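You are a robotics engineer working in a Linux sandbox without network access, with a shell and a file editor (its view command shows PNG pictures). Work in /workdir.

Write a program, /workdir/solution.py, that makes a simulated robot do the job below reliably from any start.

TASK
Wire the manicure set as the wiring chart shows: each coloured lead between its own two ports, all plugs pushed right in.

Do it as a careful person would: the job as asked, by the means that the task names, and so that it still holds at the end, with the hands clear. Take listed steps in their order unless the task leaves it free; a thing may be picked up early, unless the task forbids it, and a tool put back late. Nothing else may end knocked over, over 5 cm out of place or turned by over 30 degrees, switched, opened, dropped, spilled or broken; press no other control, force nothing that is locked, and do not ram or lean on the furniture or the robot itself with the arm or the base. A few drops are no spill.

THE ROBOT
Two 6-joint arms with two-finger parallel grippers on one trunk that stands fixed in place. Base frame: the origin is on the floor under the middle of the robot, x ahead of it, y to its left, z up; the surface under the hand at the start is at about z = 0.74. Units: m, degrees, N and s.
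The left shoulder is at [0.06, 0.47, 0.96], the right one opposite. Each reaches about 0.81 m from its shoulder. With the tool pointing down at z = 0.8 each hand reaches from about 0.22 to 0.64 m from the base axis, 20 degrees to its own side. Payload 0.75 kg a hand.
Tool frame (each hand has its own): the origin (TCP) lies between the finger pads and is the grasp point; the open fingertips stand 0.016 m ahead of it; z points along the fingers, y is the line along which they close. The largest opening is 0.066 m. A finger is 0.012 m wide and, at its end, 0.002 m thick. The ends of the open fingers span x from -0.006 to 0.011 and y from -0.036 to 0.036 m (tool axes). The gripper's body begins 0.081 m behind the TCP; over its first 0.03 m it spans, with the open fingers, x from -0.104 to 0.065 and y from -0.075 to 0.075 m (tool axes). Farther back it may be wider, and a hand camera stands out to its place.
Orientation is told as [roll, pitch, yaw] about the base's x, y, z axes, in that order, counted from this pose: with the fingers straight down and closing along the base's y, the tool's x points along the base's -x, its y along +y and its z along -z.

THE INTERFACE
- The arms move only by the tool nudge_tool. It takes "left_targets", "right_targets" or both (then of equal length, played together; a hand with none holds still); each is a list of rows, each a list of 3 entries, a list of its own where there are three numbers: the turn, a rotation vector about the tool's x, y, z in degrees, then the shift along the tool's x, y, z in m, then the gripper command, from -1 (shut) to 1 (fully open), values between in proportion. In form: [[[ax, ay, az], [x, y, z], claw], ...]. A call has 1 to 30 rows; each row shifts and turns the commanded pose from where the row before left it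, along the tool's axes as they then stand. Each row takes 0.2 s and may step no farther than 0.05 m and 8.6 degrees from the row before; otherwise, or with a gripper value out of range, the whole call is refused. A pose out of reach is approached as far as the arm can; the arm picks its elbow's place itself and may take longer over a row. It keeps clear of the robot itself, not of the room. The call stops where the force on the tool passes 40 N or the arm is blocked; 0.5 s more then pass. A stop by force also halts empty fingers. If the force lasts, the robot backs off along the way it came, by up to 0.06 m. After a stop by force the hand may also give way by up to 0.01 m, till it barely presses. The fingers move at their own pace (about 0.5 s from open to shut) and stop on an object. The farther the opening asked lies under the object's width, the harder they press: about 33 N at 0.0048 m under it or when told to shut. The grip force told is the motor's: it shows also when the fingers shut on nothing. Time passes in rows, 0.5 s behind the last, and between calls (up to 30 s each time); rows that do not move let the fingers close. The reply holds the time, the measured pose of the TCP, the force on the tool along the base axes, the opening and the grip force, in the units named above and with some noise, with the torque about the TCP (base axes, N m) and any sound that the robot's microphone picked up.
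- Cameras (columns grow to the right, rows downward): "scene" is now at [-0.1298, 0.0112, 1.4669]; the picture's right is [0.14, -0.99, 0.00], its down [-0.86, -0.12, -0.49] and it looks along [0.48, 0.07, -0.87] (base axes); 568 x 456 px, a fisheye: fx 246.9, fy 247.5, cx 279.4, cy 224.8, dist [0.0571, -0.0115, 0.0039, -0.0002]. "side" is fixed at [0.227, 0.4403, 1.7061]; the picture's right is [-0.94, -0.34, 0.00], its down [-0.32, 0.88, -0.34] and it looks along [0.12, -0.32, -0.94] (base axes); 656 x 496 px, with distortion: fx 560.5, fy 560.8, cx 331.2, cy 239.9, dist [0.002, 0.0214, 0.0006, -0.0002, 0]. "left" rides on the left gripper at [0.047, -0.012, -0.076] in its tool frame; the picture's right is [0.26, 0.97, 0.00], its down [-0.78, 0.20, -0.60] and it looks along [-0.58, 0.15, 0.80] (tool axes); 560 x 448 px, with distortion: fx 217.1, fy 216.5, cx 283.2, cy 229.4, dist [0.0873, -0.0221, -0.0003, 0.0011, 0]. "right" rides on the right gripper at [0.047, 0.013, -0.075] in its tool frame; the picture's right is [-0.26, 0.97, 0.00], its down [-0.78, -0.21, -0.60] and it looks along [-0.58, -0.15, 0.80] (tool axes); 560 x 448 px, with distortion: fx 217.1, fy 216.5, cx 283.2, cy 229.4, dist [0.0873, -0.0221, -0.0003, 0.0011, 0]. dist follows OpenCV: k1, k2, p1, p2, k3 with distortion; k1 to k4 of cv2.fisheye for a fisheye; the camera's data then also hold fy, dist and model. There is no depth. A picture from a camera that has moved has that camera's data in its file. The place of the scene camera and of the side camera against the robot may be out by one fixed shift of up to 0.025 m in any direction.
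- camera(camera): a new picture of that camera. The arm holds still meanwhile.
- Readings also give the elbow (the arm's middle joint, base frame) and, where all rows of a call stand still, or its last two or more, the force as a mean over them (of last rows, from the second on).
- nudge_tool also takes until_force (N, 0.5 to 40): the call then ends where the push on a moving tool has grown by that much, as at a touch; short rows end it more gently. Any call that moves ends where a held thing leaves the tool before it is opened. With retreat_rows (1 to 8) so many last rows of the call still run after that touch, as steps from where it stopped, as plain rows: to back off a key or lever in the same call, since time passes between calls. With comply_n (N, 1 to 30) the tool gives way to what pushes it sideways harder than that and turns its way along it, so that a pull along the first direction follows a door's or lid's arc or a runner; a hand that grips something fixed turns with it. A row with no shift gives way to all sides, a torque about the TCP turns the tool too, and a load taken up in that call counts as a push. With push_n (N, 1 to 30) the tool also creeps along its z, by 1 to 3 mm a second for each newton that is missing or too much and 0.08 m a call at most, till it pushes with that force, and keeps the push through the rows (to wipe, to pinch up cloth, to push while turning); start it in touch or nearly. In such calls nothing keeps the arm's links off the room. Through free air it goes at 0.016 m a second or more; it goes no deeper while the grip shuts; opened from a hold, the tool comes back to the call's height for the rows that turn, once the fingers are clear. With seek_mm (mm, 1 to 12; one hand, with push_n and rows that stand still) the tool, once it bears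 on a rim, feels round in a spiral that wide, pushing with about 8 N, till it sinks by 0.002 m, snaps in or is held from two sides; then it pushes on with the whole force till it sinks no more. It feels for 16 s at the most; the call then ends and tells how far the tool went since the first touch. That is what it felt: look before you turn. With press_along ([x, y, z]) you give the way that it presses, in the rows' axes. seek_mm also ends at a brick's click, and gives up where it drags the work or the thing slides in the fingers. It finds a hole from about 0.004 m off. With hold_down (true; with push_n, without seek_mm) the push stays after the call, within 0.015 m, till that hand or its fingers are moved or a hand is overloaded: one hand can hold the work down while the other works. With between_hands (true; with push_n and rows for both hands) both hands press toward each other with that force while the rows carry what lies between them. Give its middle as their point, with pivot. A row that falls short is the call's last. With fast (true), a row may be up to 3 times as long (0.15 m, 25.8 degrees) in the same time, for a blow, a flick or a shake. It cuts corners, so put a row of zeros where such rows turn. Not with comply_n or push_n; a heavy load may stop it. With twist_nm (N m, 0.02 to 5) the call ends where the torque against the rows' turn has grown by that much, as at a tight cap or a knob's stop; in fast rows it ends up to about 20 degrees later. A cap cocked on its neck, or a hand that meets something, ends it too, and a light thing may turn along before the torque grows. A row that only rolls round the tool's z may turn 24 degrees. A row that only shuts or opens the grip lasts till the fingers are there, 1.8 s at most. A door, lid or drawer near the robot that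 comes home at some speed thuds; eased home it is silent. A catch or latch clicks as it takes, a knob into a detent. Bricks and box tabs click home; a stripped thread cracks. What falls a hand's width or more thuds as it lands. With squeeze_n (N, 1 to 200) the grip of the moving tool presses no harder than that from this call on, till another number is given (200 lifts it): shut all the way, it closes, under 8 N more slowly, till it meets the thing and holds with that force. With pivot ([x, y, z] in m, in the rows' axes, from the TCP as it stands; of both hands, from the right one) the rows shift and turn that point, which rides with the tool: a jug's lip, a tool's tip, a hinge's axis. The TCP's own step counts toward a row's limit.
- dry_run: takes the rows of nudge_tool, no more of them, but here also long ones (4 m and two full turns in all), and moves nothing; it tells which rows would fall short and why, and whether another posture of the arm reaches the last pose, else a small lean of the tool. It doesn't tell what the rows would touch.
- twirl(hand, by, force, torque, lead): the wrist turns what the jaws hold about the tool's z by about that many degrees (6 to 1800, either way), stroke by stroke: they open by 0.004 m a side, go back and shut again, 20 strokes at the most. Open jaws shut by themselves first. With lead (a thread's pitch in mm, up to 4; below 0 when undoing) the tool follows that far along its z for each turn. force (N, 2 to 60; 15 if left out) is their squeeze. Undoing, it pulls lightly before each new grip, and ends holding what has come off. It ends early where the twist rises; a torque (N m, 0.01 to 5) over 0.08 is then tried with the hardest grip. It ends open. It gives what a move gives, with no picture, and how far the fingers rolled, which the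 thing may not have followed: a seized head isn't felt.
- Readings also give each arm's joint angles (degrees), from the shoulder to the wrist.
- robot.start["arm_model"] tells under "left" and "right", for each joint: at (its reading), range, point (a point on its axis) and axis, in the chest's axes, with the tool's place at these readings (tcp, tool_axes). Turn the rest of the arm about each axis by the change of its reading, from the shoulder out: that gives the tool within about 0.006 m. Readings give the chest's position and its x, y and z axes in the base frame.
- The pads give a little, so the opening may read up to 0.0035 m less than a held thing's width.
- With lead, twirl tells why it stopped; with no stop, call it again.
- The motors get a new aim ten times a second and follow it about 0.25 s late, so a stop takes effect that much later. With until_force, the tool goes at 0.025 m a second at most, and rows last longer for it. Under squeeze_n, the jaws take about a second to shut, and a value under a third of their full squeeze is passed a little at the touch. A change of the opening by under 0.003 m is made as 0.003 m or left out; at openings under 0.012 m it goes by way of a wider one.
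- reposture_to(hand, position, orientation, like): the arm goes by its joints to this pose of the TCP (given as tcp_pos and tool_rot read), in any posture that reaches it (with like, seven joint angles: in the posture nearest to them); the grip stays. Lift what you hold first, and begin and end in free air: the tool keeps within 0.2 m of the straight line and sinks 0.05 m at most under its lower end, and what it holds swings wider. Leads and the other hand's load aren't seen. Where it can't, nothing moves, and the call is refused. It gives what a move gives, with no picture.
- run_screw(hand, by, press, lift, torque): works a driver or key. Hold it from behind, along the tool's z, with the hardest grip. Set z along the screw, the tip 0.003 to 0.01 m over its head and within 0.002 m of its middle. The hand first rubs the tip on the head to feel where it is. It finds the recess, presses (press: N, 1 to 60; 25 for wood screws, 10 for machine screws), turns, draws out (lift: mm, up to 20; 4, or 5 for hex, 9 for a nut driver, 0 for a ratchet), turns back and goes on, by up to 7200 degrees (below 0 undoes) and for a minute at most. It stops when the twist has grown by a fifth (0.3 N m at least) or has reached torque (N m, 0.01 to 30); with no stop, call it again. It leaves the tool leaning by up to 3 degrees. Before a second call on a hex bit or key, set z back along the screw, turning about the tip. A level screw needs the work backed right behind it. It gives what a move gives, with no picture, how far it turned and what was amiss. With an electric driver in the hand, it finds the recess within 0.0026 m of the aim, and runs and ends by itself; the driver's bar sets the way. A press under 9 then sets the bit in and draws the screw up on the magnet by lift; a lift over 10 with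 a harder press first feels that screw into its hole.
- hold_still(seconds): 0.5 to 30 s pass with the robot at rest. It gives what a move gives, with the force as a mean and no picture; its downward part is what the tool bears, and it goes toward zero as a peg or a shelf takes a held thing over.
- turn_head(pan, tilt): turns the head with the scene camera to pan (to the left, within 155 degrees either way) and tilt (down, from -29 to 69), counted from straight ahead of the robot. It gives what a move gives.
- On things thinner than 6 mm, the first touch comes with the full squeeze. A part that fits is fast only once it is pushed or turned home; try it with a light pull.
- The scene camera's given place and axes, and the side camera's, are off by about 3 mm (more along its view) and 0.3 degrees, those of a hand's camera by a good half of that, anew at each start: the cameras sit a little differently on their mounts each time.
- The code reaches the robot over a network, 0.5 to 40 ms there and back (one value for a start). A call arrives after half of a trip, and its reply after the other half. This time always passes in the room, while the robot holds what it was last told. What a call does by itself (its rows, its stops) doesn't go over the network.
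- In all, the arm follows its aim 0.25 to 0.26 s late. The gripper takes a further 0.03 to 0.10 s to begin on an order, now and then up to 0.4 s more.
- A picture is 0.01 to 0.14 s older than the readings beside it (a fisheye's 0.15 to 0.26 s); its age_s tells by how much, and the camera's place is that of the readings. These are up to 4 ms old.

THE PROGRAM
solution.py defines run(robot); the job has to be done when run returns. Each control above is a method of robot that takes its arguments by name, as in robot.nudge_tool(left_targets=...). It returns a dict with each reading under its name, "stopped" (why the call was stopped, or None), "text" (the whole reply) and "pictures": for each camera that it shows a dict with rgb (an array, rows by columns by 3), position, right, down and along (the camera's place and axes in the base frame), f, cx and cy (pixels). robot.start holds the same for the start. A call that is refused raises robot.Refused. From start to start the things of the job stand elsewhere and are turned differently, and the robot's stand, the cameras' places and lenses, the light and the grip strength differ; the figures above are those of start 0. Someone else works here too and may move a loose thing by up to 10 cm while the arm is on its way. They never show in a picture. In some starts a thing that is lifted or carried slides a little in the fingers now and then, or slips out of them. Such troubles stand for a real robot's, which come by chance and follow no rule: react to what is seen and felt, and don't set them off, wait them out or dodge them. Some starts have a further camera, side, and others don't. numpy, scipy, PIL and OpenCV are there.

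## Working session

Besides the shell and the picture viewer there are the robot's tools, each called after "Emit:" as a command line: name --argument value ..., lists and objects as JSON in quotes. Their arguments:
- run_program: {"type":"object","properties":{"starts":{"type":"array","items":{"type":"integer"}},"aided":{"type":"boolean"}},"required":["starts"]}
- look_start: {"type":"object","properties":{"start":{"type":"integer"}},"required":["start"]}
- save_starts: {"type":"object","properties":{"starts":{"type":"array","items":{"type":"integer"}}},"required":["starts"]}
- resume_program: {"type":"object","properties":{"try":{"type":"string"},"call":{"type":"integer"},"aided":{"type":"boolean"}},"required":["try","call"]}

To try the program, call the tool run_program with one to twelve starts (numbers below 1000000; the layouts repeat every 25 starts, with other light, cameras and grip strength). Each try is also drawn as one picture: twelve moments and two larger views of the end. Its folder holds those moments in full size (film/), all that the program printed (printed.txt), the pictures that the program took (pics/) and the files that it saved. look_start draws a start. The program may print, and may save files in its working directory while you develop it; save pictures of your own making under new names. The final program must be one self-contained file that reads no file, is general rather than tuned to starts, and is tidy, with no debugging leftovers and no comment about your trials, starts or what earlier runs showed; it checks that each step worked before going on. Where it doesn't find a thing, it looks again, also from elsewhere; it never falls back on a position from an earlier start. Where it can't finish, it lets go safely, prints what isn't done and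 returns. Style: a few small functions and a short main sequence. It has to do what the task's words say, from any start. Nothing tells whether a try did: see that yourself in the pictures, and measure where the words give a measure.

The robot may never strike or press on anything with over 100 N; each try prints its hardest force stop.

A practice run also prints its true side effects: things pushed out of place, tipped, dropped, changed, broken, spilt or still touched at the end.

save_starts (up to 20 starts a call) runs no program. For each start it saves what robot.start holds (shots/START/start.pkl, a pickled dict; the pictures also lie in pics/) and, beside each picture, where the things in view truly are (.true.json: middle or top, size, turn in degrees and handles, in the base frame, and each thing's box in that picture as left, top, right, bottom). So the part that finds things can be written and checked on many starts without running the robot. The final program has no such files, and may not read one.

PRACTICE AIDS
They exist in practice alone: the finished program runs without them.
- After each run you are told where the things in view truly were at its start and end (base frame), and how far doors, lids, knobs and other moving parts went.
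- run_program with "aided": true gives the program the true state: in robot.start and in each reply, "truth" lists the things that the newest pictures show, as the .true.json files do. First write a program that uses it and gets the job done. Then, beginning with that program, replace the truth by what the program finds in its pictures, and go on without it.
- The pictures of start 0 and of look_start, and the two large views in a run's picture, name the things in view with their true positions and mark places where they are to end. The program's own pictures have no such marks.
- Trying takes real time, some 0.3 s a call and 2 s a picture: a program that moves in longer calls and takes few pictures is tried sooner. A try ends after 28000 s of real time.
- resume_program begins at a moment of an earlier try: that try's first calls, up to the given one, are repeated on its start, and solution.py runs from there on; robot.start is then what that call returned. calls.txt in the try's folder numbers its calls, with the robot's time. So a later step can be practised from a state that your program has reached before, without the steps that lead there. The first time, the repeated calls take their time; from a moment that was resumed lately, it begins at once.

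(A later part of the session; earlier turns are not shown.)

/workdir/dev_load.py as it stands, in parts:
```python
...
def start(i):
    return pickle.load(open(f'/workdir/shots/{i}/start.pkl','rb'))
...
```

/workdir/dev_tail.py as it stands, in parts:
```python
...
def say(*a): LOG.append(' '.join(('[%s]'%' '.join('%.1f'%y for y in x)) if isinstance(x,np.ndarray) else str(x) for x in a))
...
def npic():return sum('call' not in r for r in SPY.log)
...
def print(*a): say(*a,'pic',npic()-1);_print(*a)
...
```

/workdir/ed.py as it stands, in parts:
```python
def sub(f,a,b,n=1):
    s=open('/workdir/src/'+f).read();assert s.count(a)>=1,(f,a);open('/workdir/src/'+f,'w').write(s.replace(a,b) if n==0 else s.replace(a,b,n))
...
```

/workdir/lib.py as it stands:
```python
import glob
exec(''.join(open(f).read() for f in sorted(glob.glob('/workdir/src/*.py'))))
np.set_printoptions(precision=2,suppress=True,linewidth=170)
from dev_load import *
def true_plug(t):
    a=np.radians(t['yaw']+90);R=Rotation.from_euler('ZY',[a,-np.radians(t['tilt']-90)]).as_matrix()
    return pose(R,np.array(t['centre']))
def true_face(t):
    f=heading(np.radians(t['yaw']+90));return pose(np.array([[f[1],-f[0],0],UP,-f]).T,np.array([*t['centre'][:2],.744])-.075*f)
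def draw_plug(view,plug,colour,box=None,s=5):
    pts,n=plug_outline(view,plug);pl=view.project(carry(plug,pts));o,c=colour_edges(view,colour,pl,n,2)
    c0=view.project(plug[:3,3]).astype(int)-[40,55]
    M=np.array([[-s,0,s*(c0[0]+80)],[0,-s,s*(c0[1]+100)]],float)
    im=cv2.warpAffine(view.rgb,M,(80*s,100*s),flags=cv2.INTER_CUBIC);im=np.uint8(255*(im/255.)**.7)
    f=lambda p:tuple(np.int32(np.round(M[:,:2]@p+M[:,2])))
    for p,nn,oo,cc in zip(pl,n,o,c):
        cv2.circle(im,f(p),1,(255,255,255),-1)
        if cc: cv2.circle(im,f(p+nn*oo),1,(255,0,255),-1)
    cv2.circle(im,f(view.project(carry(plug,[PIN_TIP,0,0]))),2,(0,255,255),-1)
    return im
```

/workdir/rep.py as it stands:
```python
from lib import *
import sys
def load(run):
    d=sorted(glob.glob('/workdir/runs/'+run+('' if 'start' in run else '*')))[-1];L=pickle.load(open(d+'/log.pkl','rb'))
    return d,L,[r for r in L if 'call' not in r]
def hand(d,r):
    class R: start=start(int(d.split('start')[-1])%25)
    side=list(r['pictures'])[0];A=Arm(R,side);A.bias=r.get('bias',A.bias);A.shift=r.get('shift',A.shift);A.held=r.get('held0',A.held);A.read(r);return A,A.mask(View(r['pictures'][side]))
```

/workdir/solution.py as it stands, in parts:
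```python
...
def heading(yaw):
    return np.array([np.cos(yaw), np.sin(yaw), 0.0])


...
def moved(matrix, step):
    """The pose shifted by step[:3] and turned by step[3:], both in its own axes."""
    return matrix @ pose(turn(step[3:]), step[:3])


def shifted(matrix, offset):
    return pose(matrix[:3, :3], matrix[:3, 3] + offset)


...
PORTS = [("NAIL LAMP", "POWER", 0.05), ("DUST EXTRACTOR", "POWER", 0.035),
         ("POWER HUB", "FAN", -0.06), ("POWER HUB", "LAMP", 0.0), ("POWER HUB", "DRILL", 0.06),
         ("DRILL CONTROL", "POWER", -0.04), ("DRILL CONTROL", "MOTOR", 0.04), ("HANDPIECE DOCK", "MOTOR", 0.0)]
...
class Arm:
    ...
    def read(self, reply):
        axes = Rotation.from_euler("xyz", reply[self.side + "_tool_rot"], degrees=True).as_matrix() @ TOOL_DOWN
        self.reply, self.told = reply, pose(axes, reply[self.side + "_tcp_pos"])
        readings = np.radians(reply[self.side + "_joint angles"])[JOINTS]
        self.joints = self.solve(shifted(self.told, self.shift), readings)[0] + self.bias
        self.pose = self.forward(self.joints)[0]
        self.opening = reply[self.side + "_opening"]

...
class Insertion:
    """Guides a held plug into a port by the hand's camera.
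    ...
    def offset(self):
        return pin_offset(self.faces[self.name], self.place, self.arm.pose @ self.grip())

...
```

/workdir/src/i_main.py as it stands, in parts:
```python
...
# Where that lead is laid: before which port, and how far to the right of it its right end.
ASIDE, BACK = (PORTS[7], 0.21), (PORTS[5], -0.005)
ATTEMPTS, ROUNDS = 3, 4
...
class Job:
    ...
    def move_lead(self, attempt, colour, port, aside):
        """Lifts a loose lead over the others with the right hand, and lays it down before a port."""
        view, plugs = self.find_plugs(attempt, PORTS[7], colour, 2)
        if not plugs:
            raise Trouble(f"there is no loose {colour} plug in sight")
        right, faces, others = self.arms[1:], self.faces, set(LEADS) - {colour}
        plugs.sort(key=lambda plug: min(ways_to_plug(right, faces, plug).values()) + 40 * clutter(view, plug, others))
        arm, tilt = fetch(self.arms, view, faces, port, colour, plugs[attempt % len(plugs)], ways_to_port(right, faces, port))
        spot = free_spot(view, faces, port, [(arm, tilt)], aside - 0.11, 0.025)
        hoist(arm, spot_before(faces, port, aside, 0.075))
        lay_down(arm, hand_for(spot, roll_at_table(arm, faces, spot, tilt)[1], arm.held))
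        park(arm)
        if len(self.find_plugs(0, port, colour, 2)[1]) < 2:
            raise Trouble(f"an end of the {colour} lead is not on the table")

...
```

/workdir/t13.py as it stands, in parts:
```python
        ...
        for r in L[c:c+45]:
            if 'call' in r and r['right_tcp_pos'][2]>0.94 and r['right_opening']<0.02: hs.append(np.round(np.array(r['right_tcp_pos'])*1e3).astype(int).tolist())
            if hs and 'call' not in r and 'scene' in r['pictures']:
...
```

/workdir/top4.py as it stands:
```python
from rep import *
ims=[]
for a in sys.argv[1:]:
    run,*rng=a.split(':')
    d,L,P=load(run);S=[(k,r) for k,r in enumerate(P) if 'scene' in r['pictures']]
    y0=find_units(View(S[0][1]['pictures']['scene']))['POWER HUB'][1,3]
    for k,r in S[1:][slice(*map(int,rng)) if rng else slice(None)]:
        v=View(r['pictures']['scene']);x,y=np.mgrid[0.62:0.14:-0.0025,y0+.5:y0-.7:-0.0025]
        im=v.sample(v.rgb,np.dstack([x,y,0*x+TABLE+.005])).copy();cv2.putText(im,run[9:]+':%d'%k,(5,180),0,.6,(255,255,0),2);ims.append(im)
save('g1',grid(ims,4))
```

```bash
cd /workdir; cat t11.py; python brief.py 026 | cut -c1-200; grep -c snap runs/026_*/dev.txt | tr '\n' ' '; grep -c "pop" runs/026_*/dev.txt | tr '\n' ' '
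```

```text
from rep import *
for d in sorted(glob.glob('runs/021_*')):
    d,L,P=load(d[5:]);out={};U={}
    for k,r in enumerate(P):
        U.update({t['name']:t for t in r['truth'] or []})
        if r['tag']=='inspect' and 'port' in r and 'held' not in r:
            A,v=hand(d,r);c=r['colour'];face=r['face'];place=r['port'][2]
            fits = [fit_plug(v, c, socket(face, place, gap), [0.004, 0.0004, 0.0004, 0.01, 0.03, 0.03]) for gap in (-0.01, -0.003)]
            p,s=max(fits,key=lambda f:f[1]);dep=-pin_offset(face,place,p)[2]*1e3
            if s>.3:
                t=min([t for t in r['truth'] if t['name']==c+' plug'],key=lambda t:np.linalg.norm(t['centre']-p[:3,3]))
                out.setdefault(PORTS.index(r['port']),[]).append('%.1f/%.1f'%(dep,-pin_offset(true_face(U[r['port'][0].lower()]),place,true_plug(t))[2]*1e3))
    print(d[-7:],' | '.join('%d: '%i+' '.join(o) for i,o in sorted(out.items())))
== 026_start13

4 red call 334 pic 105 | l18(0.1) r-20 e72 w36 lined FT push 2 stops 1    snap  None 10.0
5 red call 387 pic 123 | r18(-1.8) r30 e46 w38 lined T push 3 stops 6  crowded  snap  None 10.0 9.5 9.5 9.2 9.9 9.7 9.7 10.1 9.2
== 026_start27

5 red call 390 pic 121 | r18(0.1) r10 e74 w40 lined T push 2 stops 1    snap  None 10.1 10.1 11.1 9.1 9.6 9.0 10.0 9.7 9.8
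== 026_start35

7 green call 234 pic 74 | l12(-1.1) r18(-2.0) r0 e96 w32 lined T push 2 stops 1    snap  None 9.7
5 red call 419 pic 127 | r18(-1.8) r20 e71 w31 lined TTTTT push 15 stops 15  crowded    None Trouble: the red plug would not go in pic 167
5 red call 565 pic 169 | r24(-1.5) r20 e71 w28 lined T push 2 stops 0  crowded  snap  None 10.5 9.6 10.4 9.3 9.7 9.8 10.5 10.1 9.5
== 026_start37

5 red call 386 pic 119 | l18(-0.2) r-40 e58 w26 lined T push 2 stops 1    snap  None 9.3 10.4 10.4 9.6 9.5 9.6 9.2 9.8 9.5
== 026_start40

1 blue call 115 pic 40 | l18(2.2) r-0 e96 w34 lined T push 5 stops 7    snap  None 9.8
5 red call 399 pic 124 | r18(-2.6) r10 e74 w42 lined T push 2 stops 1  crowded  snap  None 10.1 9.7 9.9 8.9 9.7 9.5 10.1 10.1 9.5
== 026_start42

0 yellow call 162 pic 55 | l12(-3.7) r10 e96 w36 lined TT push 5 stops 4    snap  None 10.3
7 green call 257 pic 81 | r18(-4.2) r0 e81 w42 lined TT push 8 stops 4    snap  None 10.0
5 red call 447 pic 138 | r24(-5.0) r20 e62 w34 lined T push 2 stops 0    snap  None 9.1 10.0 9.8 9.5 9.8 9.9 9.5 10.1 9.9
== 026_start43

5 red call 388 pic 121 | r18(-1.0) r0 e90 w41 lined T push 2 stops 1    snap  None 10.3 9.8 10.3 9.3 10.1 9.7 10.2 9.6 9.9
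== 026_start47

3 yellow call 24 pic 10 | l18(0.5) r-20 e79 w32 lined TT push 3 stops 1    snap  None 10.2
0 yellow call 164 pic 57 | l24(-2.7) r-10 e97 w30 lined T push 5 stops 7      None Trouble: the yellow plug sits badly in the fingers pic 71
7 green call 299 pic 96 | l12(1.1) r18(0.3) r10 e78 w39 lined T push 2 stops 2    snap  None 9.8
5 red call 470 pic 146 | r18(1.3) r20 e44 w46 lined T push 5 stops 5    snap  None 9.2 9.9 9.3 9.5 10.0 9.7 9.5 9.3 9.7
runs/026_start13/dev.txt:8 runs/026_start27/dev.txt:8 runs/026_start35/dev.txt:8 runs/026_start37/dev.txt:8 runs/026_start40/dev.txt:8 runs/026_start42/dev.txt:8 runs/026_start43/dev.txt:8 runs/026_start47/dev.txt:8 runs/026_start13/dev.txt:0 runs/026_start27/dev.txt:0 runs/026_start35/dev.txt:0 runs/026_start37/dev.txt:0 runs/026_start40/dev.txt:0 runs/026_start42/dev.txt:0 runs/026_start43/dev.txt:0 runs/026_start47/dev.txt:0 
```

```bash
cd /workdir; awk '/PORT 5 red call 419/,/Trouble/' runs/026_start35/dev.txt | cut -c1-150 | head -48; awk '/PORT 0 yellow call 164/,/Trouble/' runs/026_start47/dev.txt | cut -c1-150 | tail -24
```

```text
PORT 5 red call 419 pic 127
 inspect 127 r DRILL m0.93 a23 depth None s0.00
 sight 128 [426.7 -105.5 746.3] yaw -45 pitch 0 moved [2.7 2.5 -0.7] s0.80
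 sight 129 [426.3 -105.4 747.3] yaw -45 pitch 0 moved [-0.3 0.0 1.0] s0.72
 crowded
 took 130 right tilt 18 0.0125 [1.6 0.5 -1.8] [-1.6 -0.8] s0.53 off [-1.7 0.9 3.8]
  look 131 [0.5 -8.2 49.3] true [0.8 -8.6 49.8] 91 s0.41 m0.90 a12 g [-3.6 0.9 16.1] 16 k0.990 F18 r20 e90 w26
  look 132 [0.6 -2.0 35.5] true [0.9 -1.6 36.6] 91 s0.45 m0.92 a10 g [-4.0 1.4 16.4] 14 k0.990 F19 r20 e86 w29
  look 133 [-0.5 -0.6 22.6] true [-0.0 -1.4 23.3] 89 s0.42 m0.93 a9 g [-3.6 0.7 16.5] 16 k0.990 F21 r20 e81 w33
  look 134 [0.7 0.1 12.4] true [0.5 0.4 13.3] 91 s0.40 m0.93 a7 g [-3.9 1.2 16.1] 15 k0.990 F21 r20 e80 w32
  look 135 [-0.3 -0.3 7.4] true [-0.7 -1.0 8.0] 90 s0.41 m0.92 a7 g [-3.8 1.0 16.1] 15 k0.990 F21 r20 e79 w33
  look 136 [0.2 -1.1 2.9] true [-0.0 -1.0 4.1] 90 s0.42 m0.91 a6 g [-3.9 0.9 16.5] 15 k0.990 F22 r20 e77 w34
  lined True
  look 137 [0.3 0.0 -3.8] true [0.1 -0.4 -3.0] 89 s0.42 m0.78 a5 g [-4.6 0.8 17.0] 14 k0.990 F31 r20 e74 w37
  push (0, 2, 4, 6) (False, np.True_)
  look 138 [-4.6 -2.1 -8.6] true [1.2 -0.1 -4.6] 85 s0.35 m0.44 a9 g [-3.8 1.1 18.3] 20 k0.991 F33 r20 e71 w38
  push (9, 12, 15, 18, 21) (False, np.False_)
  look 139 [-7.8 -3.4 -10.9] true [1.2 0.2 -5.3] 81 s0.38 m0.34 a14 g [-3.2 1.3 19.0] 25 k0.991 F35 r20 e68 w40
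  push (18, 21, 24) (False, np.False_)
  look 140 [-9.4 -4.0 -12.6] true [1.7 -0.6 -4.9] 79 s0.38 m0.28 a10 g [-3.0 1.3 19.7] 27 k0.991 F35 r20 e66 w40
  push (18, 21, 24) (False, np.False_)
  look 141 [-10.1 -4.2 -13.1] true [0.7 -0.6 -4.9] 79 s0.38 m0.21 a13 g [-3.2 1.5 20.0] 27 k0.991 F32 r20 e66 w41
  push (18, 21, 24) (False, np.False_)
  home False [-10.1 -4.2 -13.1] k0.991
  look 142 [10.1 3.7 27.5] true [13.4 3.6 29.9] 89 s0.42 m0.82 a4 g [-2.5 1.3 18.8] 27 k0.991 F20 r10 e82 w30
  look 143 [0.3 -0.1 12.8] true [1.6 -0.4 16.6] 89 s0.43 m0.74 a8 g [-2.7 1.1 20.1] 26 k0.991 F21 r10 e76 w32
  look 144 [0.0 -1.0 7.1] true [1.2 -0.4 10.6] 89 s0.46 m0.62 a9 g [-2.6 1.4 19.6] 27 k0.991 F23 r10 e74 w33
  look 145 [-0.6 0.4 2.3] true [-0.2 0.6 5.6] 89 s0.42 m0.41 a11 g [-2.7 1.3 19.6] 26 k0.991 F21 r10 e73 w33
  lined True
  look 146 [-0.5 -0.3 -2.2] true [0.7 0.2 -2.8] 88 s0.44 m0.31 a13 g [-2.4 1.1 19.1] 27 k0.991 F35 r10 e69 w35
  push (0, 2, 4, 6) (False, np.False_)
   ! 489 ['stopped in row 1 (right hand): the force on the tool passed its limit ']
   ! 490 ['stopped in row 1 (right hand): the force on the tool passed its limit ']
  look 147 [-0.6 -0.2 -2.8] true [0.1 0.2 -3.8] 88 s0.44 m0.31 a13 g [-2.0 1.1 18.8] 27 k0.991 F4 r10 e68 w36
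  push (9, 12, 15, 18, 21) (False, np.False_)
   ! 492 ['stopped in row 1 (right hand): the force on the tool passed its limit ']
   ! 494 ['stopped in row 1 (right hand): the force on the tool passed its limit ']
  look 148 [-0.7 -0.2 -3.4] true [0.1 0.2 -4.8] 88 s0.44 m0.31 a13 g [-2.4 1.2 19.1] 26 k0.991 F4 r10 e68 w36
  push (18, 21, 24) (False, np.False_)
  home False [-0.7 -0.2 -3.4] k0.991
  look 149 [1.7 2.4 21.9] true [4.8 1.0 20.4] 90 s0.38 m0.78 a8 g [-2.4 1.5 18.9] 27 k0.991 F21 r10 e77 w31
  look 150 [0.5 0.4 12.6] true [2.2 -1.4 11.3] 89 s0.42 m0.60 a9 g [-2.5 1.4 18.8] 27 k0.991 F23 r10 e74 w33
  look 151 [-0.3 -0.5 8.1] true [0.2 -2.0 6.3] 90 s0.42 m0.49 a10 g [-2.0 1.5 18.2] 27 k0.991 F24 r10 e72 w33
  look 152 [-0.0 0.4 2.0] true [0.2 -0.6 1.3] 91 s0.42 m0.39 a12 g [-2.3 1.1 18.9] 26 k0.991 F21 r10 e72 w32
  lined True
  look 153 [-0.5 0.9 1.1] true [-0.3 0.0 -0.8] 90 s0.46 m0.32 a12 g [-2.3 1.4 18.5] 26 k0.991 F32 r10 e70 w35
  push (0, 2, 4, 6) (False, np.False_)
   ! 511 ['stopped in row 1 (right hand): the force on the tool passed its limit ']
  look 63 [-0.5 -1.6 22.0] true [-1.2 -1.4 21.8] 89 s0.46 m0.95 a7 g [1.3 1.4 15.1] 24 k0.990 F15 r-10 e110 w26
  look 64 [0.6 0.3 12.5] true [0.1 0.0 12.8] 90 s0.49 m0.93 a8 g [1.3 1.6 14.4] 23 k0.990 F11 r-10 e108 w26
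  look 65 [0.2 -0.1 8.2] true [-0.7 -0.4 8.8] 89 s0.51 m0.91 a8 g [1.6 0.9 14.2] 24 k0.990 F16 r-10 e107 w27
  look 66 [1.5 -0.3 4.0] true [1.4 -1.0 3.9] 90 s0.51 m0.90 a11 g [1.7 1.2 14.1] 24 k0.990 F16 r-10 e106 w27
  lined True
  look 67 [-0.0 0.5 -3.1] true [-0.3 -0.4 -2.2] 89 s0.47 m0.85 a13 g [1.7 0.9 14.0] 25 k0.990 F24 r-10 e104 w27
  push (0, 2, 4, 6) (False, np.True_)
   ! 200 ['stopped in row 1 (left hand): the force on the tool passed its limit a']
  look 68 [-0.1 -0.7 -7.0] true [-0.9 -0.1 -4.4] 85 s0.45 m0.14 a13 g [3.6 1.2 13.8] 27 k0.997 F11 r-10 e100 w29
  push (9, 12, 15, 18, 21) (False, np.True_)
   ! 203 ['stopped in row 1 (left hand): the force on the tool passed its limit a']
   ! 204 ['stopped in row 1 (left hand): the force on the tool passed its limit a']
  look 69 [-0.1 1.2 -5.8] true [-1.7 -0.1 -5.4] 85 s0.43 m0.86 a14 g [6.0 1.4 12.4] 26 k0.987 F5 r-10 e99 w29
  push (18, 21, 24) (False, np.True_)
   ! 207 ['stopped in row 1 (left hand): the force on the tool passed its limit a']
   ! 208 ['stopped in row 1 (left hand): the force on the tool passed its limit a']
  look 70 [0.1 -0.8 -6.4] true [-1.3 0.3 -5.4] 86 s0.50 m0.85 a14 g [10.1 1.6 11.0] 27 k1.004 F4 r-10 e97 w30
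  push (18, 21, 24) (False, np.True_)
   ! 211 ['stopped in row 1 (left hand): the force on the tool passed its limit a']
   ! 212 ['stopped in row 1 (left hand): the force on the tool passed its limit a']
  look 71 [0.0 -0.4 -5.3] true [-1.3 -0.7 -5.4] 86 s0.51 m0.85 a14 g [10.4 1.3 11.3] 28 k0.993 F3 r-10 e97 w30
  push (18, 21, 24) (False, np.True_)
  home False [0.0 0.0 -4.8] k0.988
Trouble: the yellow plug sits badly in the fingers pic 71
```

```bash
cd /workdir; python top4.py 026_start13:5:11 026_start35:5:11 026_start40:7:9 026_start37:7:9 026_start47:8:10 026_start43:7:9
```

```text
(no output)
```

View /workdir/v/g1.png

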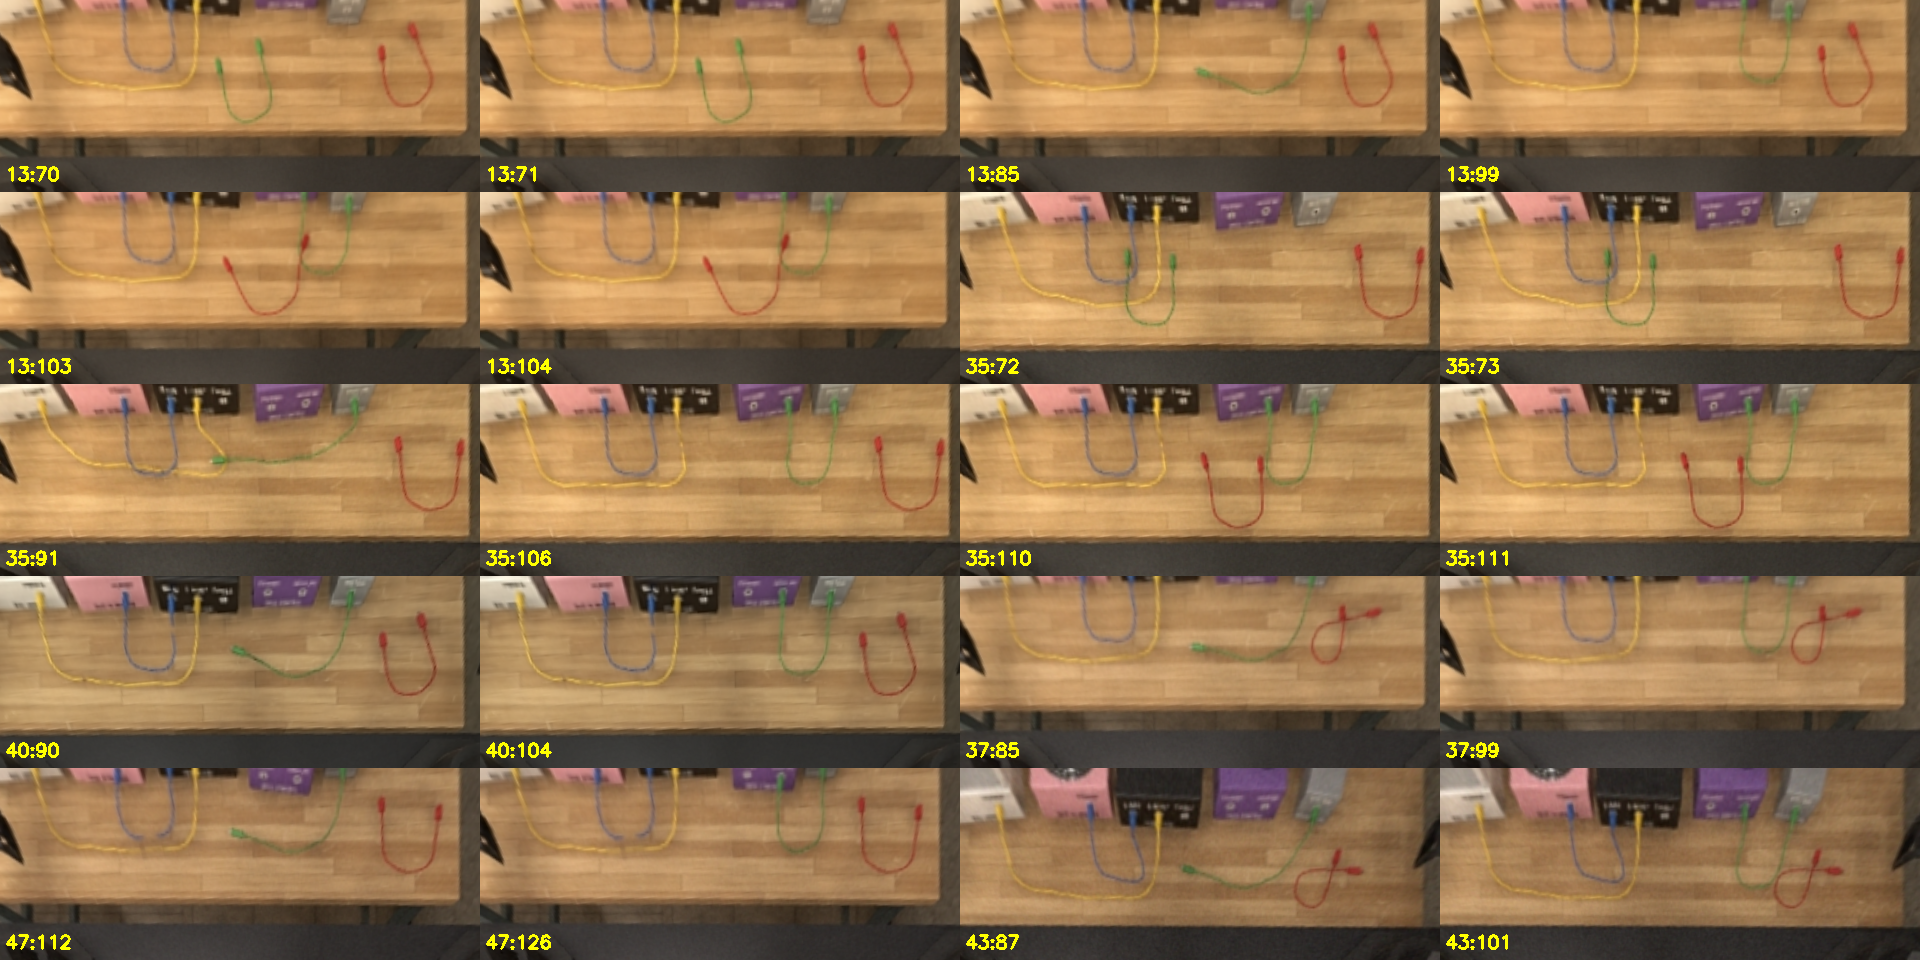

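```bash
cd /workdir; cat > t17.py <<'E'
from rep import *
import re
# true plugs or units that jumped between two pictures while no hand was holding anything or near them
for d in sorted(glob.glob('runs/'+sys.argv[1])):
    d,L,P=load(d[5:]);last={};held=False;ev=[]
    for i,r in enumerate(L):
        if 'call' in r:
            if min(r['left_tcp_pos'][2],r['right_tcp_pos'][2])<0.785 or min(r['left_opening'],r['right_opening'])<0.02: last={}
            if r['stopped'] and 'force' not in r['stopped']: ev.append((i,r['stopped'][:90]))
            h=str(r.get('heard'))
            if h not in('None','[]') and 'snap' not in h: ev.append((i,h[:60]))
            continue
        for t in r['truth'] or []:
            if 'plug' in t['name']: continue
            if t['name'] in last and np.linalg.norm(np.subtract(t['centre'],last[t['name']]))>0.012: ev.append((i,t['name'],(np.subtract(t['centre'],last[t['name']])*1e3).round().tolist()))
            last[t['name']]=t['centre']
    print(d[14:],ev)
E
python t17.py '02[56]_*' | cut -c1-400
```

```text
025_start11 []
025_start13 []
025_start14 []
025_start15 []
025_start16 []
025_start18 []
025_start20 []
025_start21 []
025_start23 []
025_start24 []
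026_start13 []
026_start27 []
026_start35 []
026_start37 []
026_start40 []
026_start42 []
026_start43 []
026_start47 []
```

```bash
cd /workdir; python - <<'E'
from ed import *
sub('i_main.py','(PORTS[7], 0.21), (PORTS[5], -0.005)','(PORTS[7], 0.185), (PORTS[5], -0.02)')
sub('i_main.py','aside - 0.11, 0.025','aside - 0.1, 0.02')
E
cat > dev_inject.py <<'E'

# ---- fault injection (development only)
INJ={}
def drop(arm,why):
    say(' INJECT drop',why,npic());z=[[0,0,0],[0,0,0]]
    arm.read(arm.robot.nudge_tool(**{arm.side+'_targets':[z+[-0.2]]*7+[z+[-1]]*4}))
_run2=run
def run(robot):
    g=np.random.default_rng(int(abs(robot.start['right_tcp_pos'][1])*1e5))
    p=g.permutation(np.arange(1,8))
    INJ.update(g=g,hoist=int(g.integers(1,8)),n=0,drop={0:int(g.integers(3,7)),int(p[0]):int(g.integers(1,7)),int(p[1]):int(g.integers(1,7))},plug={int(p[2]),int(p[3])},unit={int(p[4])})
    _run2(robot)
_hh=held_high
def held_high(arm,place,h):
    if INJ['n']==INJ['hoist'] and INJ['n']%4: drop(arm,'hoist %d'%INJ['n'])
    INJ['n']+=1;return _hh(arm,place,h)
_look2=Insertion.look
def _l(s,*a):
    i=PORTS.index(s.port)
    if i in INJ['drop']:
        INJ['drop'][i]-=1
        if INJ['drop'][i]==0: drop(s.arm,'gap %.0f'%(s.offset()[2]*1e3))
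    return _look2(s,*a)
Insertion.look=_l
_wp2=wire_port
def wire_port(arms,view,faces,port,colour,plug,w):
    i=PORTS.index(port);g=INJ['g']
    if i in INJ['plug'] and plug is not None:
        INJ['plug'].remove(i);d=heading(g.uniform(0,6.3))*g.uniform(.05,.1);plug=shifted(moved(plug,np.r_[0,0,0,0,0,g.uniform(-.4,.4)]),d);say(' INJECT plug',i,d*1e3)
    if i in INJ['unit']:
        INJ['unit'].remove(i);d=heading(g.uniform(-1.5,1.5))*g.uniform(.05,.1);faces[port[0]]=shifted(faces[port[0]],d);say(' INJECT unit',i,d*1e3)
    return _wp2(arms,view,faces,port,colour,plug,w)
E
echo 'cat src/*.py dev_head.py dev_tail.py dev_inject.py > solution.py; python -c "import solution"' > mki.sh; sh mki.sh
```

```text
(no output)
```

Emit:
run_program --starts '[50,53,57,62,66,71]' --aided true

```text
start 50: the program ran to its end; ended at 693 s after 650 calls; force stops 12, the hardest at 50 N; side effects: none; picture: runs/027_start50/film.png
truly, at the start (base frame, m): yellow lead middle [0.272, 0.302, 0.742]; yellow plug middle [0.393, 0.478, 0.747], turned -87.0 degrees; yellow plug middle [0.41, 0.139, 0.747], turned -87.0 degrees; blue lead middle [0.311, 0.393, 0.743]; blue plug middle [0.425, 0.401, 0.747], turned -124.0 degrees; blue plug middle [0.347, 0.285, 0.747], turned -124.0 degrees; green lead middle [0.311, 0.019, 0.743]; green plug middle [0.417, 0.062, 0.747], turned -97.0 degrees; green plug middle [0.402, -0.048, 0.747], turned -97.0 degrees; red lead middle [0.284, -0.07, 0.744]; red plug middle [0.371, 0.009, 0.747], turned -75.0 degrees; red plug middle [0.389, -0.104, 0.747], turned -75.0 degrees; drill control middle [0.534, -0.078, 0.79], turned -89.0 degrees; power hub middle [0.545, 0.121, 0.783], turned -90.0 degrees; dust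 extractor middle [0.554, 0.337, 0.784], turned -89.0 degrees; handpiece dock middle [0.53, -0.226, 0.848], turned -86.0 degrees
truly, at the end (base frame, m): yellow lead middle [0.341, 0.301, 0.753]; yellow plug middle [0.467, 0.485, 0.78], turned -90.0 degrees; yellow plug middle [0.465, 0.119, 0.78], turned -89.0 degrees; blue lead middle [0.375, 0.239, 0.763]; blue plug middle [0.466, 0.3, 0.78], turned -89.0 degrees; blue plug middle [0.465, 0.179, 0.78], turned -88.0 degrees; green lead middle [0.37, -0.168, 0.76]; green plug middle [0.466, -0.118, 0.78], turned -92.0 degrees; green plug middle [0.466, -0.219, 0.781], turned -89.0 degrees; red lead middle [0.37, 0.012, 0.759]; red plug middle [0.466, 0.059, 0.78], turned -90.0 degrees; red plug middle [0.467, -0.039, 0.78], turned -89.0 degrees; nail lamp middle [0.556, 0.535, 0.816], turned -90.0 degrees; dust extractor middle [0.555, 0.336, 0.784], turned -89.0 degrees; handpiece dock middle [0.556, -0.219, 0.848], turned -90.0 degrees
Trouble: the yellow plug is not in the fingers
Trouble: the yellow plug is not in the fingers
Trouble: the lead could not be lifted over
Trouble: there is no green plug under the hand
Trouble: there is no red plug under the hand
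Trouble: the red plug is not in the fingers
All plugs are in.
cpu 139 tries 16

start 53: the program ran to its end; ended at 747 s after 639 calls; force stops 12, the hardest at 43 N; side effects: none; picture: runs/027_start53/film.png
truly, at the start (base frame, m): yellow lead middle [0.281, 0.339, 0.742]; yellow plug middle [0.452, 0.467, 0.747], turned -106.0 degrees; yellow plug middle [0.359, 0.14, 0.747], turned -106.0 degrees; blue lead middle [0.343, 0.363, 0.743]; blue plug middle [0.454, 0.391, 0.747], turned -113.0 degrees; blue plug middle [0.399, 0.263, 0.747], turned -113.0 degrees; green lead middle [0.345, 0.077, 0.743]; green plug middle [0.457, 0.091, 0.747], turned -112.0 degrees; green plug middle [0.417, -0.011, 0.747], turned -112.0 degrees; red lead middle [0.311, -0.068, 0.743]; red plug middle [0.424, -0.071, 0.747], turned -120.0 degrees; red plug middle [0.369, -0.165, 0.747], turned -120.0 degrees; drill control middle [0.595, -0.085, 0.79], turned -96.0 degrees; power hub middle [0.597, 0.11, 0.783], turned -88.0 degrees; dust extractor middle [0.59, 0.316, 0.784], turned -87.0 degrees; handpiece dock middle [0.576, -0.231, 0.848], turned -92.0 degrees
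truly, at the end (base frame, m): yellow lead middle [0.396, 0.299, 0.753]; yellow plug middle [0.517, 0.496, 0.78], turned -90.0 degrees; yellow plug middle [0.516, 0.11, 0.78], turned -90.0 degrees; blue lead middle [0.424, 0.217, 0.762]; blue plug middle [0.513, 0.274, 0.78], turned -87.0 degrees; blue plug middle [0.516, 0.17, 0.78], turned -88.0 degrees; green lead middle [0.42, -0.163, 0.759]; green plug middle [0.516, -0.128, 0.78], turned -93.0 degrees; green plug middle [0.496, -0.231, 0.78], turned -91.0 degrees; red lead middle [0.419, 0.002, 0.767]; red plug middle [0.517, -0.049, 0.78], turned 90.0 degrees; red plug middle [0.516, 0.05, 0.78], turned 89.0 degrees; nail lamp middle [0.606, 0.546, 0.816], turned -90.0 degrees; dust extractor middle [0.598, 0.317, 0.784], turned -85.0 degrees; handpiece dock middle [0.585, -0.232, 0.848], turned -91.0 degrees
Trouble: the blue plug is not in the fingers
Trouble: the yellow plug is not in the fingers
Trouble: the yellow plug is not in the fingers
Trouble: the lead could not be lifted over
Trouble: the red plug is not in the fingers
All plugs are in.
cpu 142 tries 15

start 57: the program ran to its end; ended at 955 s after 884 calls; force stops 33, the hardest at 40 N; side effects: none; picture: runs/027_start57/film.png
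truly, at the start (base frame, m): yellow lead middle [0.33, 0.311, 0.742]; yellow plug middle [0.431, 0.499, 0.747], turned -81.0 degrees; yellow plug middle [0.483, 0.163, 0.747], turned -81.0 degrees; blue lead middle [0.38, 0.339, 0.743]; blue plug middle [0.491, 0.367, 0.747], turned -113.0 degrees; blue plug middle [0.435, 0.239, 0.747], turned -113.0 degrees; green lead middle [0.405, 0.055, 0.743]; green plug middle [0.508, 0.102, 0.747], turned -94.0 degrees; green plug middle [0.5, -0.008, 0.747], turned -94.0 degrees; red lead middle [0.397, -0.132, 0.743]; red plug middle [0.503, -0.09, 0.747], turned -97.0 degrees; red plug middle [0.489, -0.199, 0.747], turned -97.0 degrees; drill control middle [0.632, -0.036, 0.79], turned -85.0 degrees; nail lamp middle [0.614, 0.583, 0.816], turned -92.0 degrees; dust extractor middle [0.639, 0.37, 0.784], turned -93.0 degrees; power hub middle [0.634, 0.157, 0.783], turned -91.0 degrees
truly, at the end (base frame, m): yellow lead middle [0.438, 0.332, 0.753]; yellow plug middle [0.563, 0.525, 0.78], turned -83.0 degrees; yellow plug middle [0.559, 0.149, 0.78], turned -85.0 degrees; blue lead middle [0.471, 0.271, 0.764]; blue plug middle [0.566, 0.335, 0.78], turned -92.0 degrees; blue plug middle [0.554, 0.208, 0.78], turned -85.0 degrees; green lead middle [0.471, -0.133, 0.76]; green plug middle [0.567, -0.072, 0.78], turned -89.0 degrees; green plug middle [0.566, -0.196, 0.78], turned -91.0 degrees; red lead middle [0.468, 0.046, 0.761]; red plug middle [0.564, 0.09, 0.78], turned -87.0 degrees; red plug middle [0.567, 0.009, 0.78], turned -92.0 degrees; nail lamp middle [0.645, 0.586, 0.816], turned -83.0 degrees; dust extractor middle [0.655, 0.37, 0.784], turned -90.0 degrees
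Trouble: there is no yellow plug under the hand
Trouble: the yellow plug is not in the fingers
Trouble: the yellow plug is not in the fingers
Trouble: the handpiece dock is not where it seemed to be
Trouble: the green plug is not in the fingers
Trouble: the lead could not be lifted over
Trouble: the red plug is not in the fingers
Trouble: there is no red plug under the hand
Trouble: the red plug would not go in
All plugs are in.
cpu 182 tries 19

start 62: the program ran to its end; ended at 791 s after 667 calls; force stops 25, the hardest at 40 N; side effects: none; picture: runs/027_start62/film.png
truly, at the start (base frame, m): yellow lead middle [0.374, 0.391, 0.742]; yellow plug middle [0.489, 0.567, 0.747], turned -86.0 degrees; yellow plug middle [0.511, 0.227, 0.747], turned -87.0 degrees; blue lead middle [0.351, 0.336, 0.746]; blue plug middle [0.417, 0.431, 0.747], turned -70.0 degrees; blue plug middle [0.456, 0.304, 0.747], turned -69.0 degrees; green lead middle [0.351, 0.035, 0.744]; green plug middle [0.423, 0.124, 0.747], turned -68.0 degrees; green plug middle [0.463, 0.021, 0.747], turned -68.0 degrees; red lead middle [0.404, 0.043, 0.743]; red plug middle [0.512, 0.076, 0.747], turned -102.0 degrees; red plug middle [0.489, -0.031, 0.747], turned -102.0 degrees; dust extractor middle [0.655, 0.375, 0.784], turned -90.0 degrees; nail lamp middle [0.636, 0.575, 0.816], turned -87.0 degrees; power hub middle [0.655, 0.165, 0.783], turned -90.0 degrees; drill control middle [0.651, -0.043, 0.79], turned -90.0 degrees
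truly, at the end (base frame, m): yellow lead middle [0.435, 0.332, 0.753]; yellow plug middle [0.563, 0.514, 0.78], turned -84.0 degrees; yellow plug middle [0.567, 0.164, 0.78], turned -90.0 degrees; blue lead middle [0.477, 0.281, 0.761]; blue plug middle [0.567, 0.224, 0.78], turned -90.0 degrees; green lead middle [0.469, -0.133, 0.76]; green plug middle [0.567, -0.082, 0.78], turned -91.0 degrees; green plug middle [0.564, -0.198, 0.78], turned -97.0 degrees; red lead middle [0.47, 0.052, 0.768]; red plug middle [0.566, -0.003, 0.78], turned 93.0 degrees; red plug middle [0.567, 0.105, 0.78], turned 89.0 degrees; nail lamp middle [0.646, 0.574, 0.816], turned -84.0 degrees; dust extractor middle [0.656, 0.375, 0.784], turned -90.0 degrees
Trouble: the yellow plug is not in the fingers
Trouble: there is no blue plug under the hand
Trouble: the yellow plug is not in the fingers
Trouble: the yellow plug sits badly in the fingers
Trouble: the lead could not be lifted over
Trouble: the red plug is not in the fingers
All plugs are in.
cpu 148 tries 16

start 66: the program ran to its end; ended at 768 s after 695 calls; force stops 18, the hardest at 40 N; side effects: none; picture: runs/027_start66/film.png
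truly, at the start (base frame, m): yellow lead middle [0.326, 0.316, 0.742]; yellow plug middle [0.444, 0.493, 0.747], turned -84.0 degrees; yellow plug middle [0.466, 0.154, 0.747], turned -86.0 degrees; blue lead middle [0.327, 0.362, 0.745]; blue plug middle [0.442, 0.392, 0.747], turned -110.0 degrees; blue plug middle [0.381, 0.266, 0.747], turned -110.0 degrees; green lead middle [0.311, 0.021, 0.743]; green plug middle [0.412, 0.073, 0.747], turned -92.0 degrees; green plug middle [0.408, -0.037, 0.747], turned -92.0 degrees; red lead middle [0.363, -0.121, 0.743]; red plug middle [0.467, -0.076, 0.747], turned -96.0 degrees; red plug middle [0.456, -0.185, 0.747], turned -96.0 degrees; nail lamp middle [0.573, 0.549, 0.816], turned -83.0 degrees; dust extractor middle [0.584, 0.33, 0.784], turned -87.0 degrees; drill control middle [0.6, -0.083, 0.791], turned -95.0 degrees; power hub middle [0.605, 0.115, 0.783], turned -90.0 degrees
truly, at the end (base frame, m): yellow lead middle [0.389, 0.288, 0.754]; yellow plug middle [0.511, 0.488, 0.781], turned -79.0 degrees; yellow plug middle [0.516, 0.114, 0.78], turned -90.0 degrees; blue lead middle [0.423, 0.226, 0.765]; blue plug middle [0.512, 0.287, 0.781], turned -85.0 degrees; blue plug middle [0.516, 0.174, 0.78], turned -90.0 degrees; green lead middle [0.415, -0.17, 0.759]; green plug middle [0.507, -0.115, 0.78], turned -96.0 degrees; green plug middle [0.514, -0.236, 0.78], turned -96.0 degrees; red lead middle [0.417, 0.013, 0.769]; red plug middle [0.514, -0.036, 0.78], turned 86.0 degrees; red plug middle [0.516, 0.055, 0.78], turned 89.0 degrees; nail lamp middle [0.59, 0.553, 0.816], turned -80.0 degrees; dust extractor middle [0.597, 0.331, 0.784], turned -84.0 degrees
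Trouble: the yellow plug is not in the fingers
Trouble: the yellow plug is not in the fingers
Trouble: the yellow plug is not in the fingers
Trouble: the green plug is not in the fingers
Trouble: the green plug is not in the fingers
Trouble: the lead could not be lifted over
Trouble: the drill control is not where it seemed to be
All plugs are in.
cpu 151 tries 17

start 71: the program ran to its end; ended at 746 s after 651 calls; force stops 6, the hardest at 44 N; side effects: none; picture: runs/027_start71/film.png
truly, at the start (base frame, m): yellow lead middle [0.315, 0.147, 0.743]; yellow plug middle [0.423, 0.303, 0.747], turned -84.0 degrees; yellow plug middle [0.458, -0.035, 0.747], turned -84.0 degrees; blue lead middle [0.34, 0.276, 0.743]; blue plug middle [0.433, 0.341, 0.747], turned -93.0 degrees; blue plug middle [0.426, 0.202, 0.747], turned -93.0 degrees; green lead middle [0.29, 0.025, 0.743]; green plug middle [0.395, 0.069, 0.747], turned -96.0 degrees; green plug middle [0.383, -0.04, 0.747], turned -96.0 degrees; red lead middle [0.254, -0.178, 0.742]; red plug middle [0.345, -0.111, 0.747], turned -82.0 degrees; red plug middle [0.359, -0.219, 0.747], turned -82.0 degrees; drill control middle [0.583, -0.136, 0.79], turned -85.0 degrees; dust extractor middle [0.605, 0.275, 0.784], turned -90.0 degrees; power hub middle [0.592, 0.07, 0.783], turned -82.0 degrees; nail lamp middle [0.596, 0.481, 0.816], turned -90.0 degrees
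truly, at the end (base frame, m): yellow lead middle [0.39, 0.254, 0.752]; yellow plug middle [0.515, 0.428, 0.78], turned -88.0 degrees; yellow plug middle [0.507, 0.061, 0.78], turned -84.0 degrees; blue lead middle [0.42, 0.178, 0.76]; blue plug middle [0.516, 0.239, 0.779], turned -90.0 degrees; blue plug middle [0.501, 0.121, 0.78], turned -83.0 degrees; green lead middle [0.418, -0.232, 0.76]; green plug middle [0.517, -0.176, 0.78], turned -91.0 degrees; green plug middle [0.512, -0.299, 0.781], turned -98.0 degrees; red lead middle [0.419, -0.049, 0.759]; red plug middle [0.514, 0.001, 0.78], turned -82.0 degrees; red plug middle [0.517, -0.096, 0.78], turned -90.0 degrees; nail lamp middle [0.602, 0.481, 0.816], turned -88.0 degrees; handpiece dock middle [0.601, -0.311, 0.848], turned -98.0 degrees; dust extractor middle [0.606, 0.275, 0.784], turned -90.0 degrees
Trouble: the yellow plug is not in the fingers
Trouble: the lead could not be lifted over
Trouble: the green plug is not in the fingers
Trouble: an end of the red lead is not on the table
Trouble: the red plug is not in the fingers
All plugs are in.
cpu 138 tries 15
```

```bash
cd /workdir; for s in 53 57 66 71 62; do echo == $s; grep -E "^PORT|INJECT|Trouble|pop" runs/027_start$s/dev.txt | sed 's/ call [0-9]*//; s/Trouble: the//' | tr '\n' '|' | cut -c1-1500; echo; done
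```

```text
== 53
 INJECT plug 3 [-74.1 54.3 0.0]|PORT 3 yellow pic 12|PORT 2 blue pic 27|PORT 1 blue pic 41| INJECT drop gap 15 48| blue plug is not in the fingers pic 48|PORT 1 blue pic 50|PORT 0 yellow pic 64| INJECT drop gap 3 73| yellow plug is not in the fingers pic 73|PORT 0 yellow pic 75| yellow plug is not in the fingers pic 88|PORT 0 yellow pic 94|PORT M HANDP pic 107| INJECT plug 7 [-49.7 16.2 0.0]|PORT 7 green pic 113| INJECT unit 6 [57.3 -74.6 0.0]|PORT 6 green pic 128|PORT M DRILL pic 143| INJECT drop hoist 7 147| lead could not be lifted over pic 146|PORT M DRILL pic 147|PORT 4 red pic 156|PORT 5 red pic 170| INJECT drop gap 51 174| red plug is not in the fingers pic 174|PORT 5 red pic 176|

== 57
 INJECT plug 3 [-88.1 28.7 0.0]|PORT 3 yellow pic 10|re is no yellow plug under the hand pic 11|PORT 3 yellow pic 13|PORT 2 blue pic 27|PORT 1 blue pic 41|PORT 0 yellow pic 57| INJECT drop gap 7 65| yellow plug is not in the fingers pic 65|PORT 0 yellow pic 67| yellow plug is not in the fingers pic 79|PORT 0 yellow pic 85|PORT M HANDP pic 98| INJECT unit 7 [72.7 57.6 0.0]|PORT 7 green pic 104| handpiece dock is not where it seemed to be pic 105|PORT 7 green pic 107|PORT 6 green pic 122| INJECT drop gap 36 127| green plug is not in the fingers pic 127|PORT 6 green pic 129|PORT M DRILL pic 150| INJECT drop hoist 7 154| lead could not be lifted over pic 153|PORT M DRILL pic 154|PORT 4 red pic 163| INJECT drop gap 7 171| red plug is not in the fingers pic 171|PORT 4 red pic 173| INJECT plug 5 [72.6 9.9 0.0]|PORT 5 red pic 197|re is no red plug under the hand pic 198|PORT 5 red pic 200| red plug would not go in pic 243|PORT 5 red pic 249|

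== 66
PORT 3 yellow pic 12| INJECT plug 2 [-29.8 -57.9 0.0]|PORT 2 blue pic 26| INJECT plug 1 [-11.6 -55.6 0.0]|PORT 1 blue pic 41|PORT 0 yellow pic 58| INJECT drop gap 22 64| yellow plug is not in the fingers pic 64|PORT 0 yellow pic 66| yellow plug is not in the fingers pic 79|PORT 0 yellow pic 85| yellow plug is not in the fingers pic 96|PORT 0 yellow pic 102|PORT M HANDP pic 107|PORT 7 green pic 113| INJECT drop gap 7 121| green plug is not in the fingers pic 121|PORT 7 green pic 123|PORT 6 green pic 144| INJECT drop gap 3 153| green plug is not in the fingers pic 153|PORT 6 green pic 155|PORT M DRILL pic 168| INJECT drop hoist 5 172| lead could not be lifted over pic 171|PORT M DRILL pic 172|PORT 4 red pic 178| INJECT unit 5 [51.9 59.0 0.0]|PORT 5 red pic 192| drill control is not where it seemed to be pic 193|PORT 5 red pic 195|

== 71
PORT 3 yellow pic 12| INJECT plug 2 [-38.7 40.3 0.0]|PORT 2 blue pic 26|PORT 1 blue pic 41|PORT 0 yellow pic 56| INJECT drop gap 13 64| yellow plug is not in the fingers pic 64|PORT 0 yellow pic 66|PORT M HANDP pic 79| INJECT drop hoist 3 83| lead could not be lifted over pic 82|PORT M HANDP pic 83|PORT 7 green pic 89| INJECT drop gap 7 97| green plug is not in the fingers pic 97|PORT 7 green pic 99| INJECT unit 6 [7.2 72.2 0.0]|PORT 6 green pic 114|PORT M DRILL pic 128|Trouble: an end of the red lead is not on the table pic 136|PORT M DRILL pic 137| INJECT plug 4 [28.4 59.7 0.0]|PORT 4 red pic 147|PORT 5 red pic 162| INJECT drop gap 7 170| red plug is not in the fingers pic 170|PORT 5 red pic 172|

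== 62
PORT 3 yellow pic 10| INJECT drop gap 50 14| yellow plug is not in the fingers pic 14|PORT 3 yellow pic 16| INJECT plug 2 [44.1 83.0 0.0]|PORT 2 blue pic 30|re is no blue plug under the hand pic 31|PORT 2 blue pic 33| INJECT unit 1 [51.7 -10.6 0.0]|PORT 1 blue pic 47|PORT 0 yellow pic 62| INJECT drop gap 3 71| yellow plug is not in the fingers pic 71|PORT 0 yellow pic 73| yellow plug sits badly in the fingers pic 88|PORT 0 yellow pic 94|PORT M HANDP pic 107| INJECT drop hoist 3 111| lead could not be lifted over pic 110|PORT M HANDP pic 111|PORT 7 green pic 117| INJECT plug 6 [87.8 -23.4 0.0]|PORT 6 green pic 132|PORT M DRILL pic 146|PORT 4 red pic 152| INJECT drop gap 7 160| red plug is not in the fingers pic 160|PORT 4 red pic 162|PORT 5 red pic 177|
```

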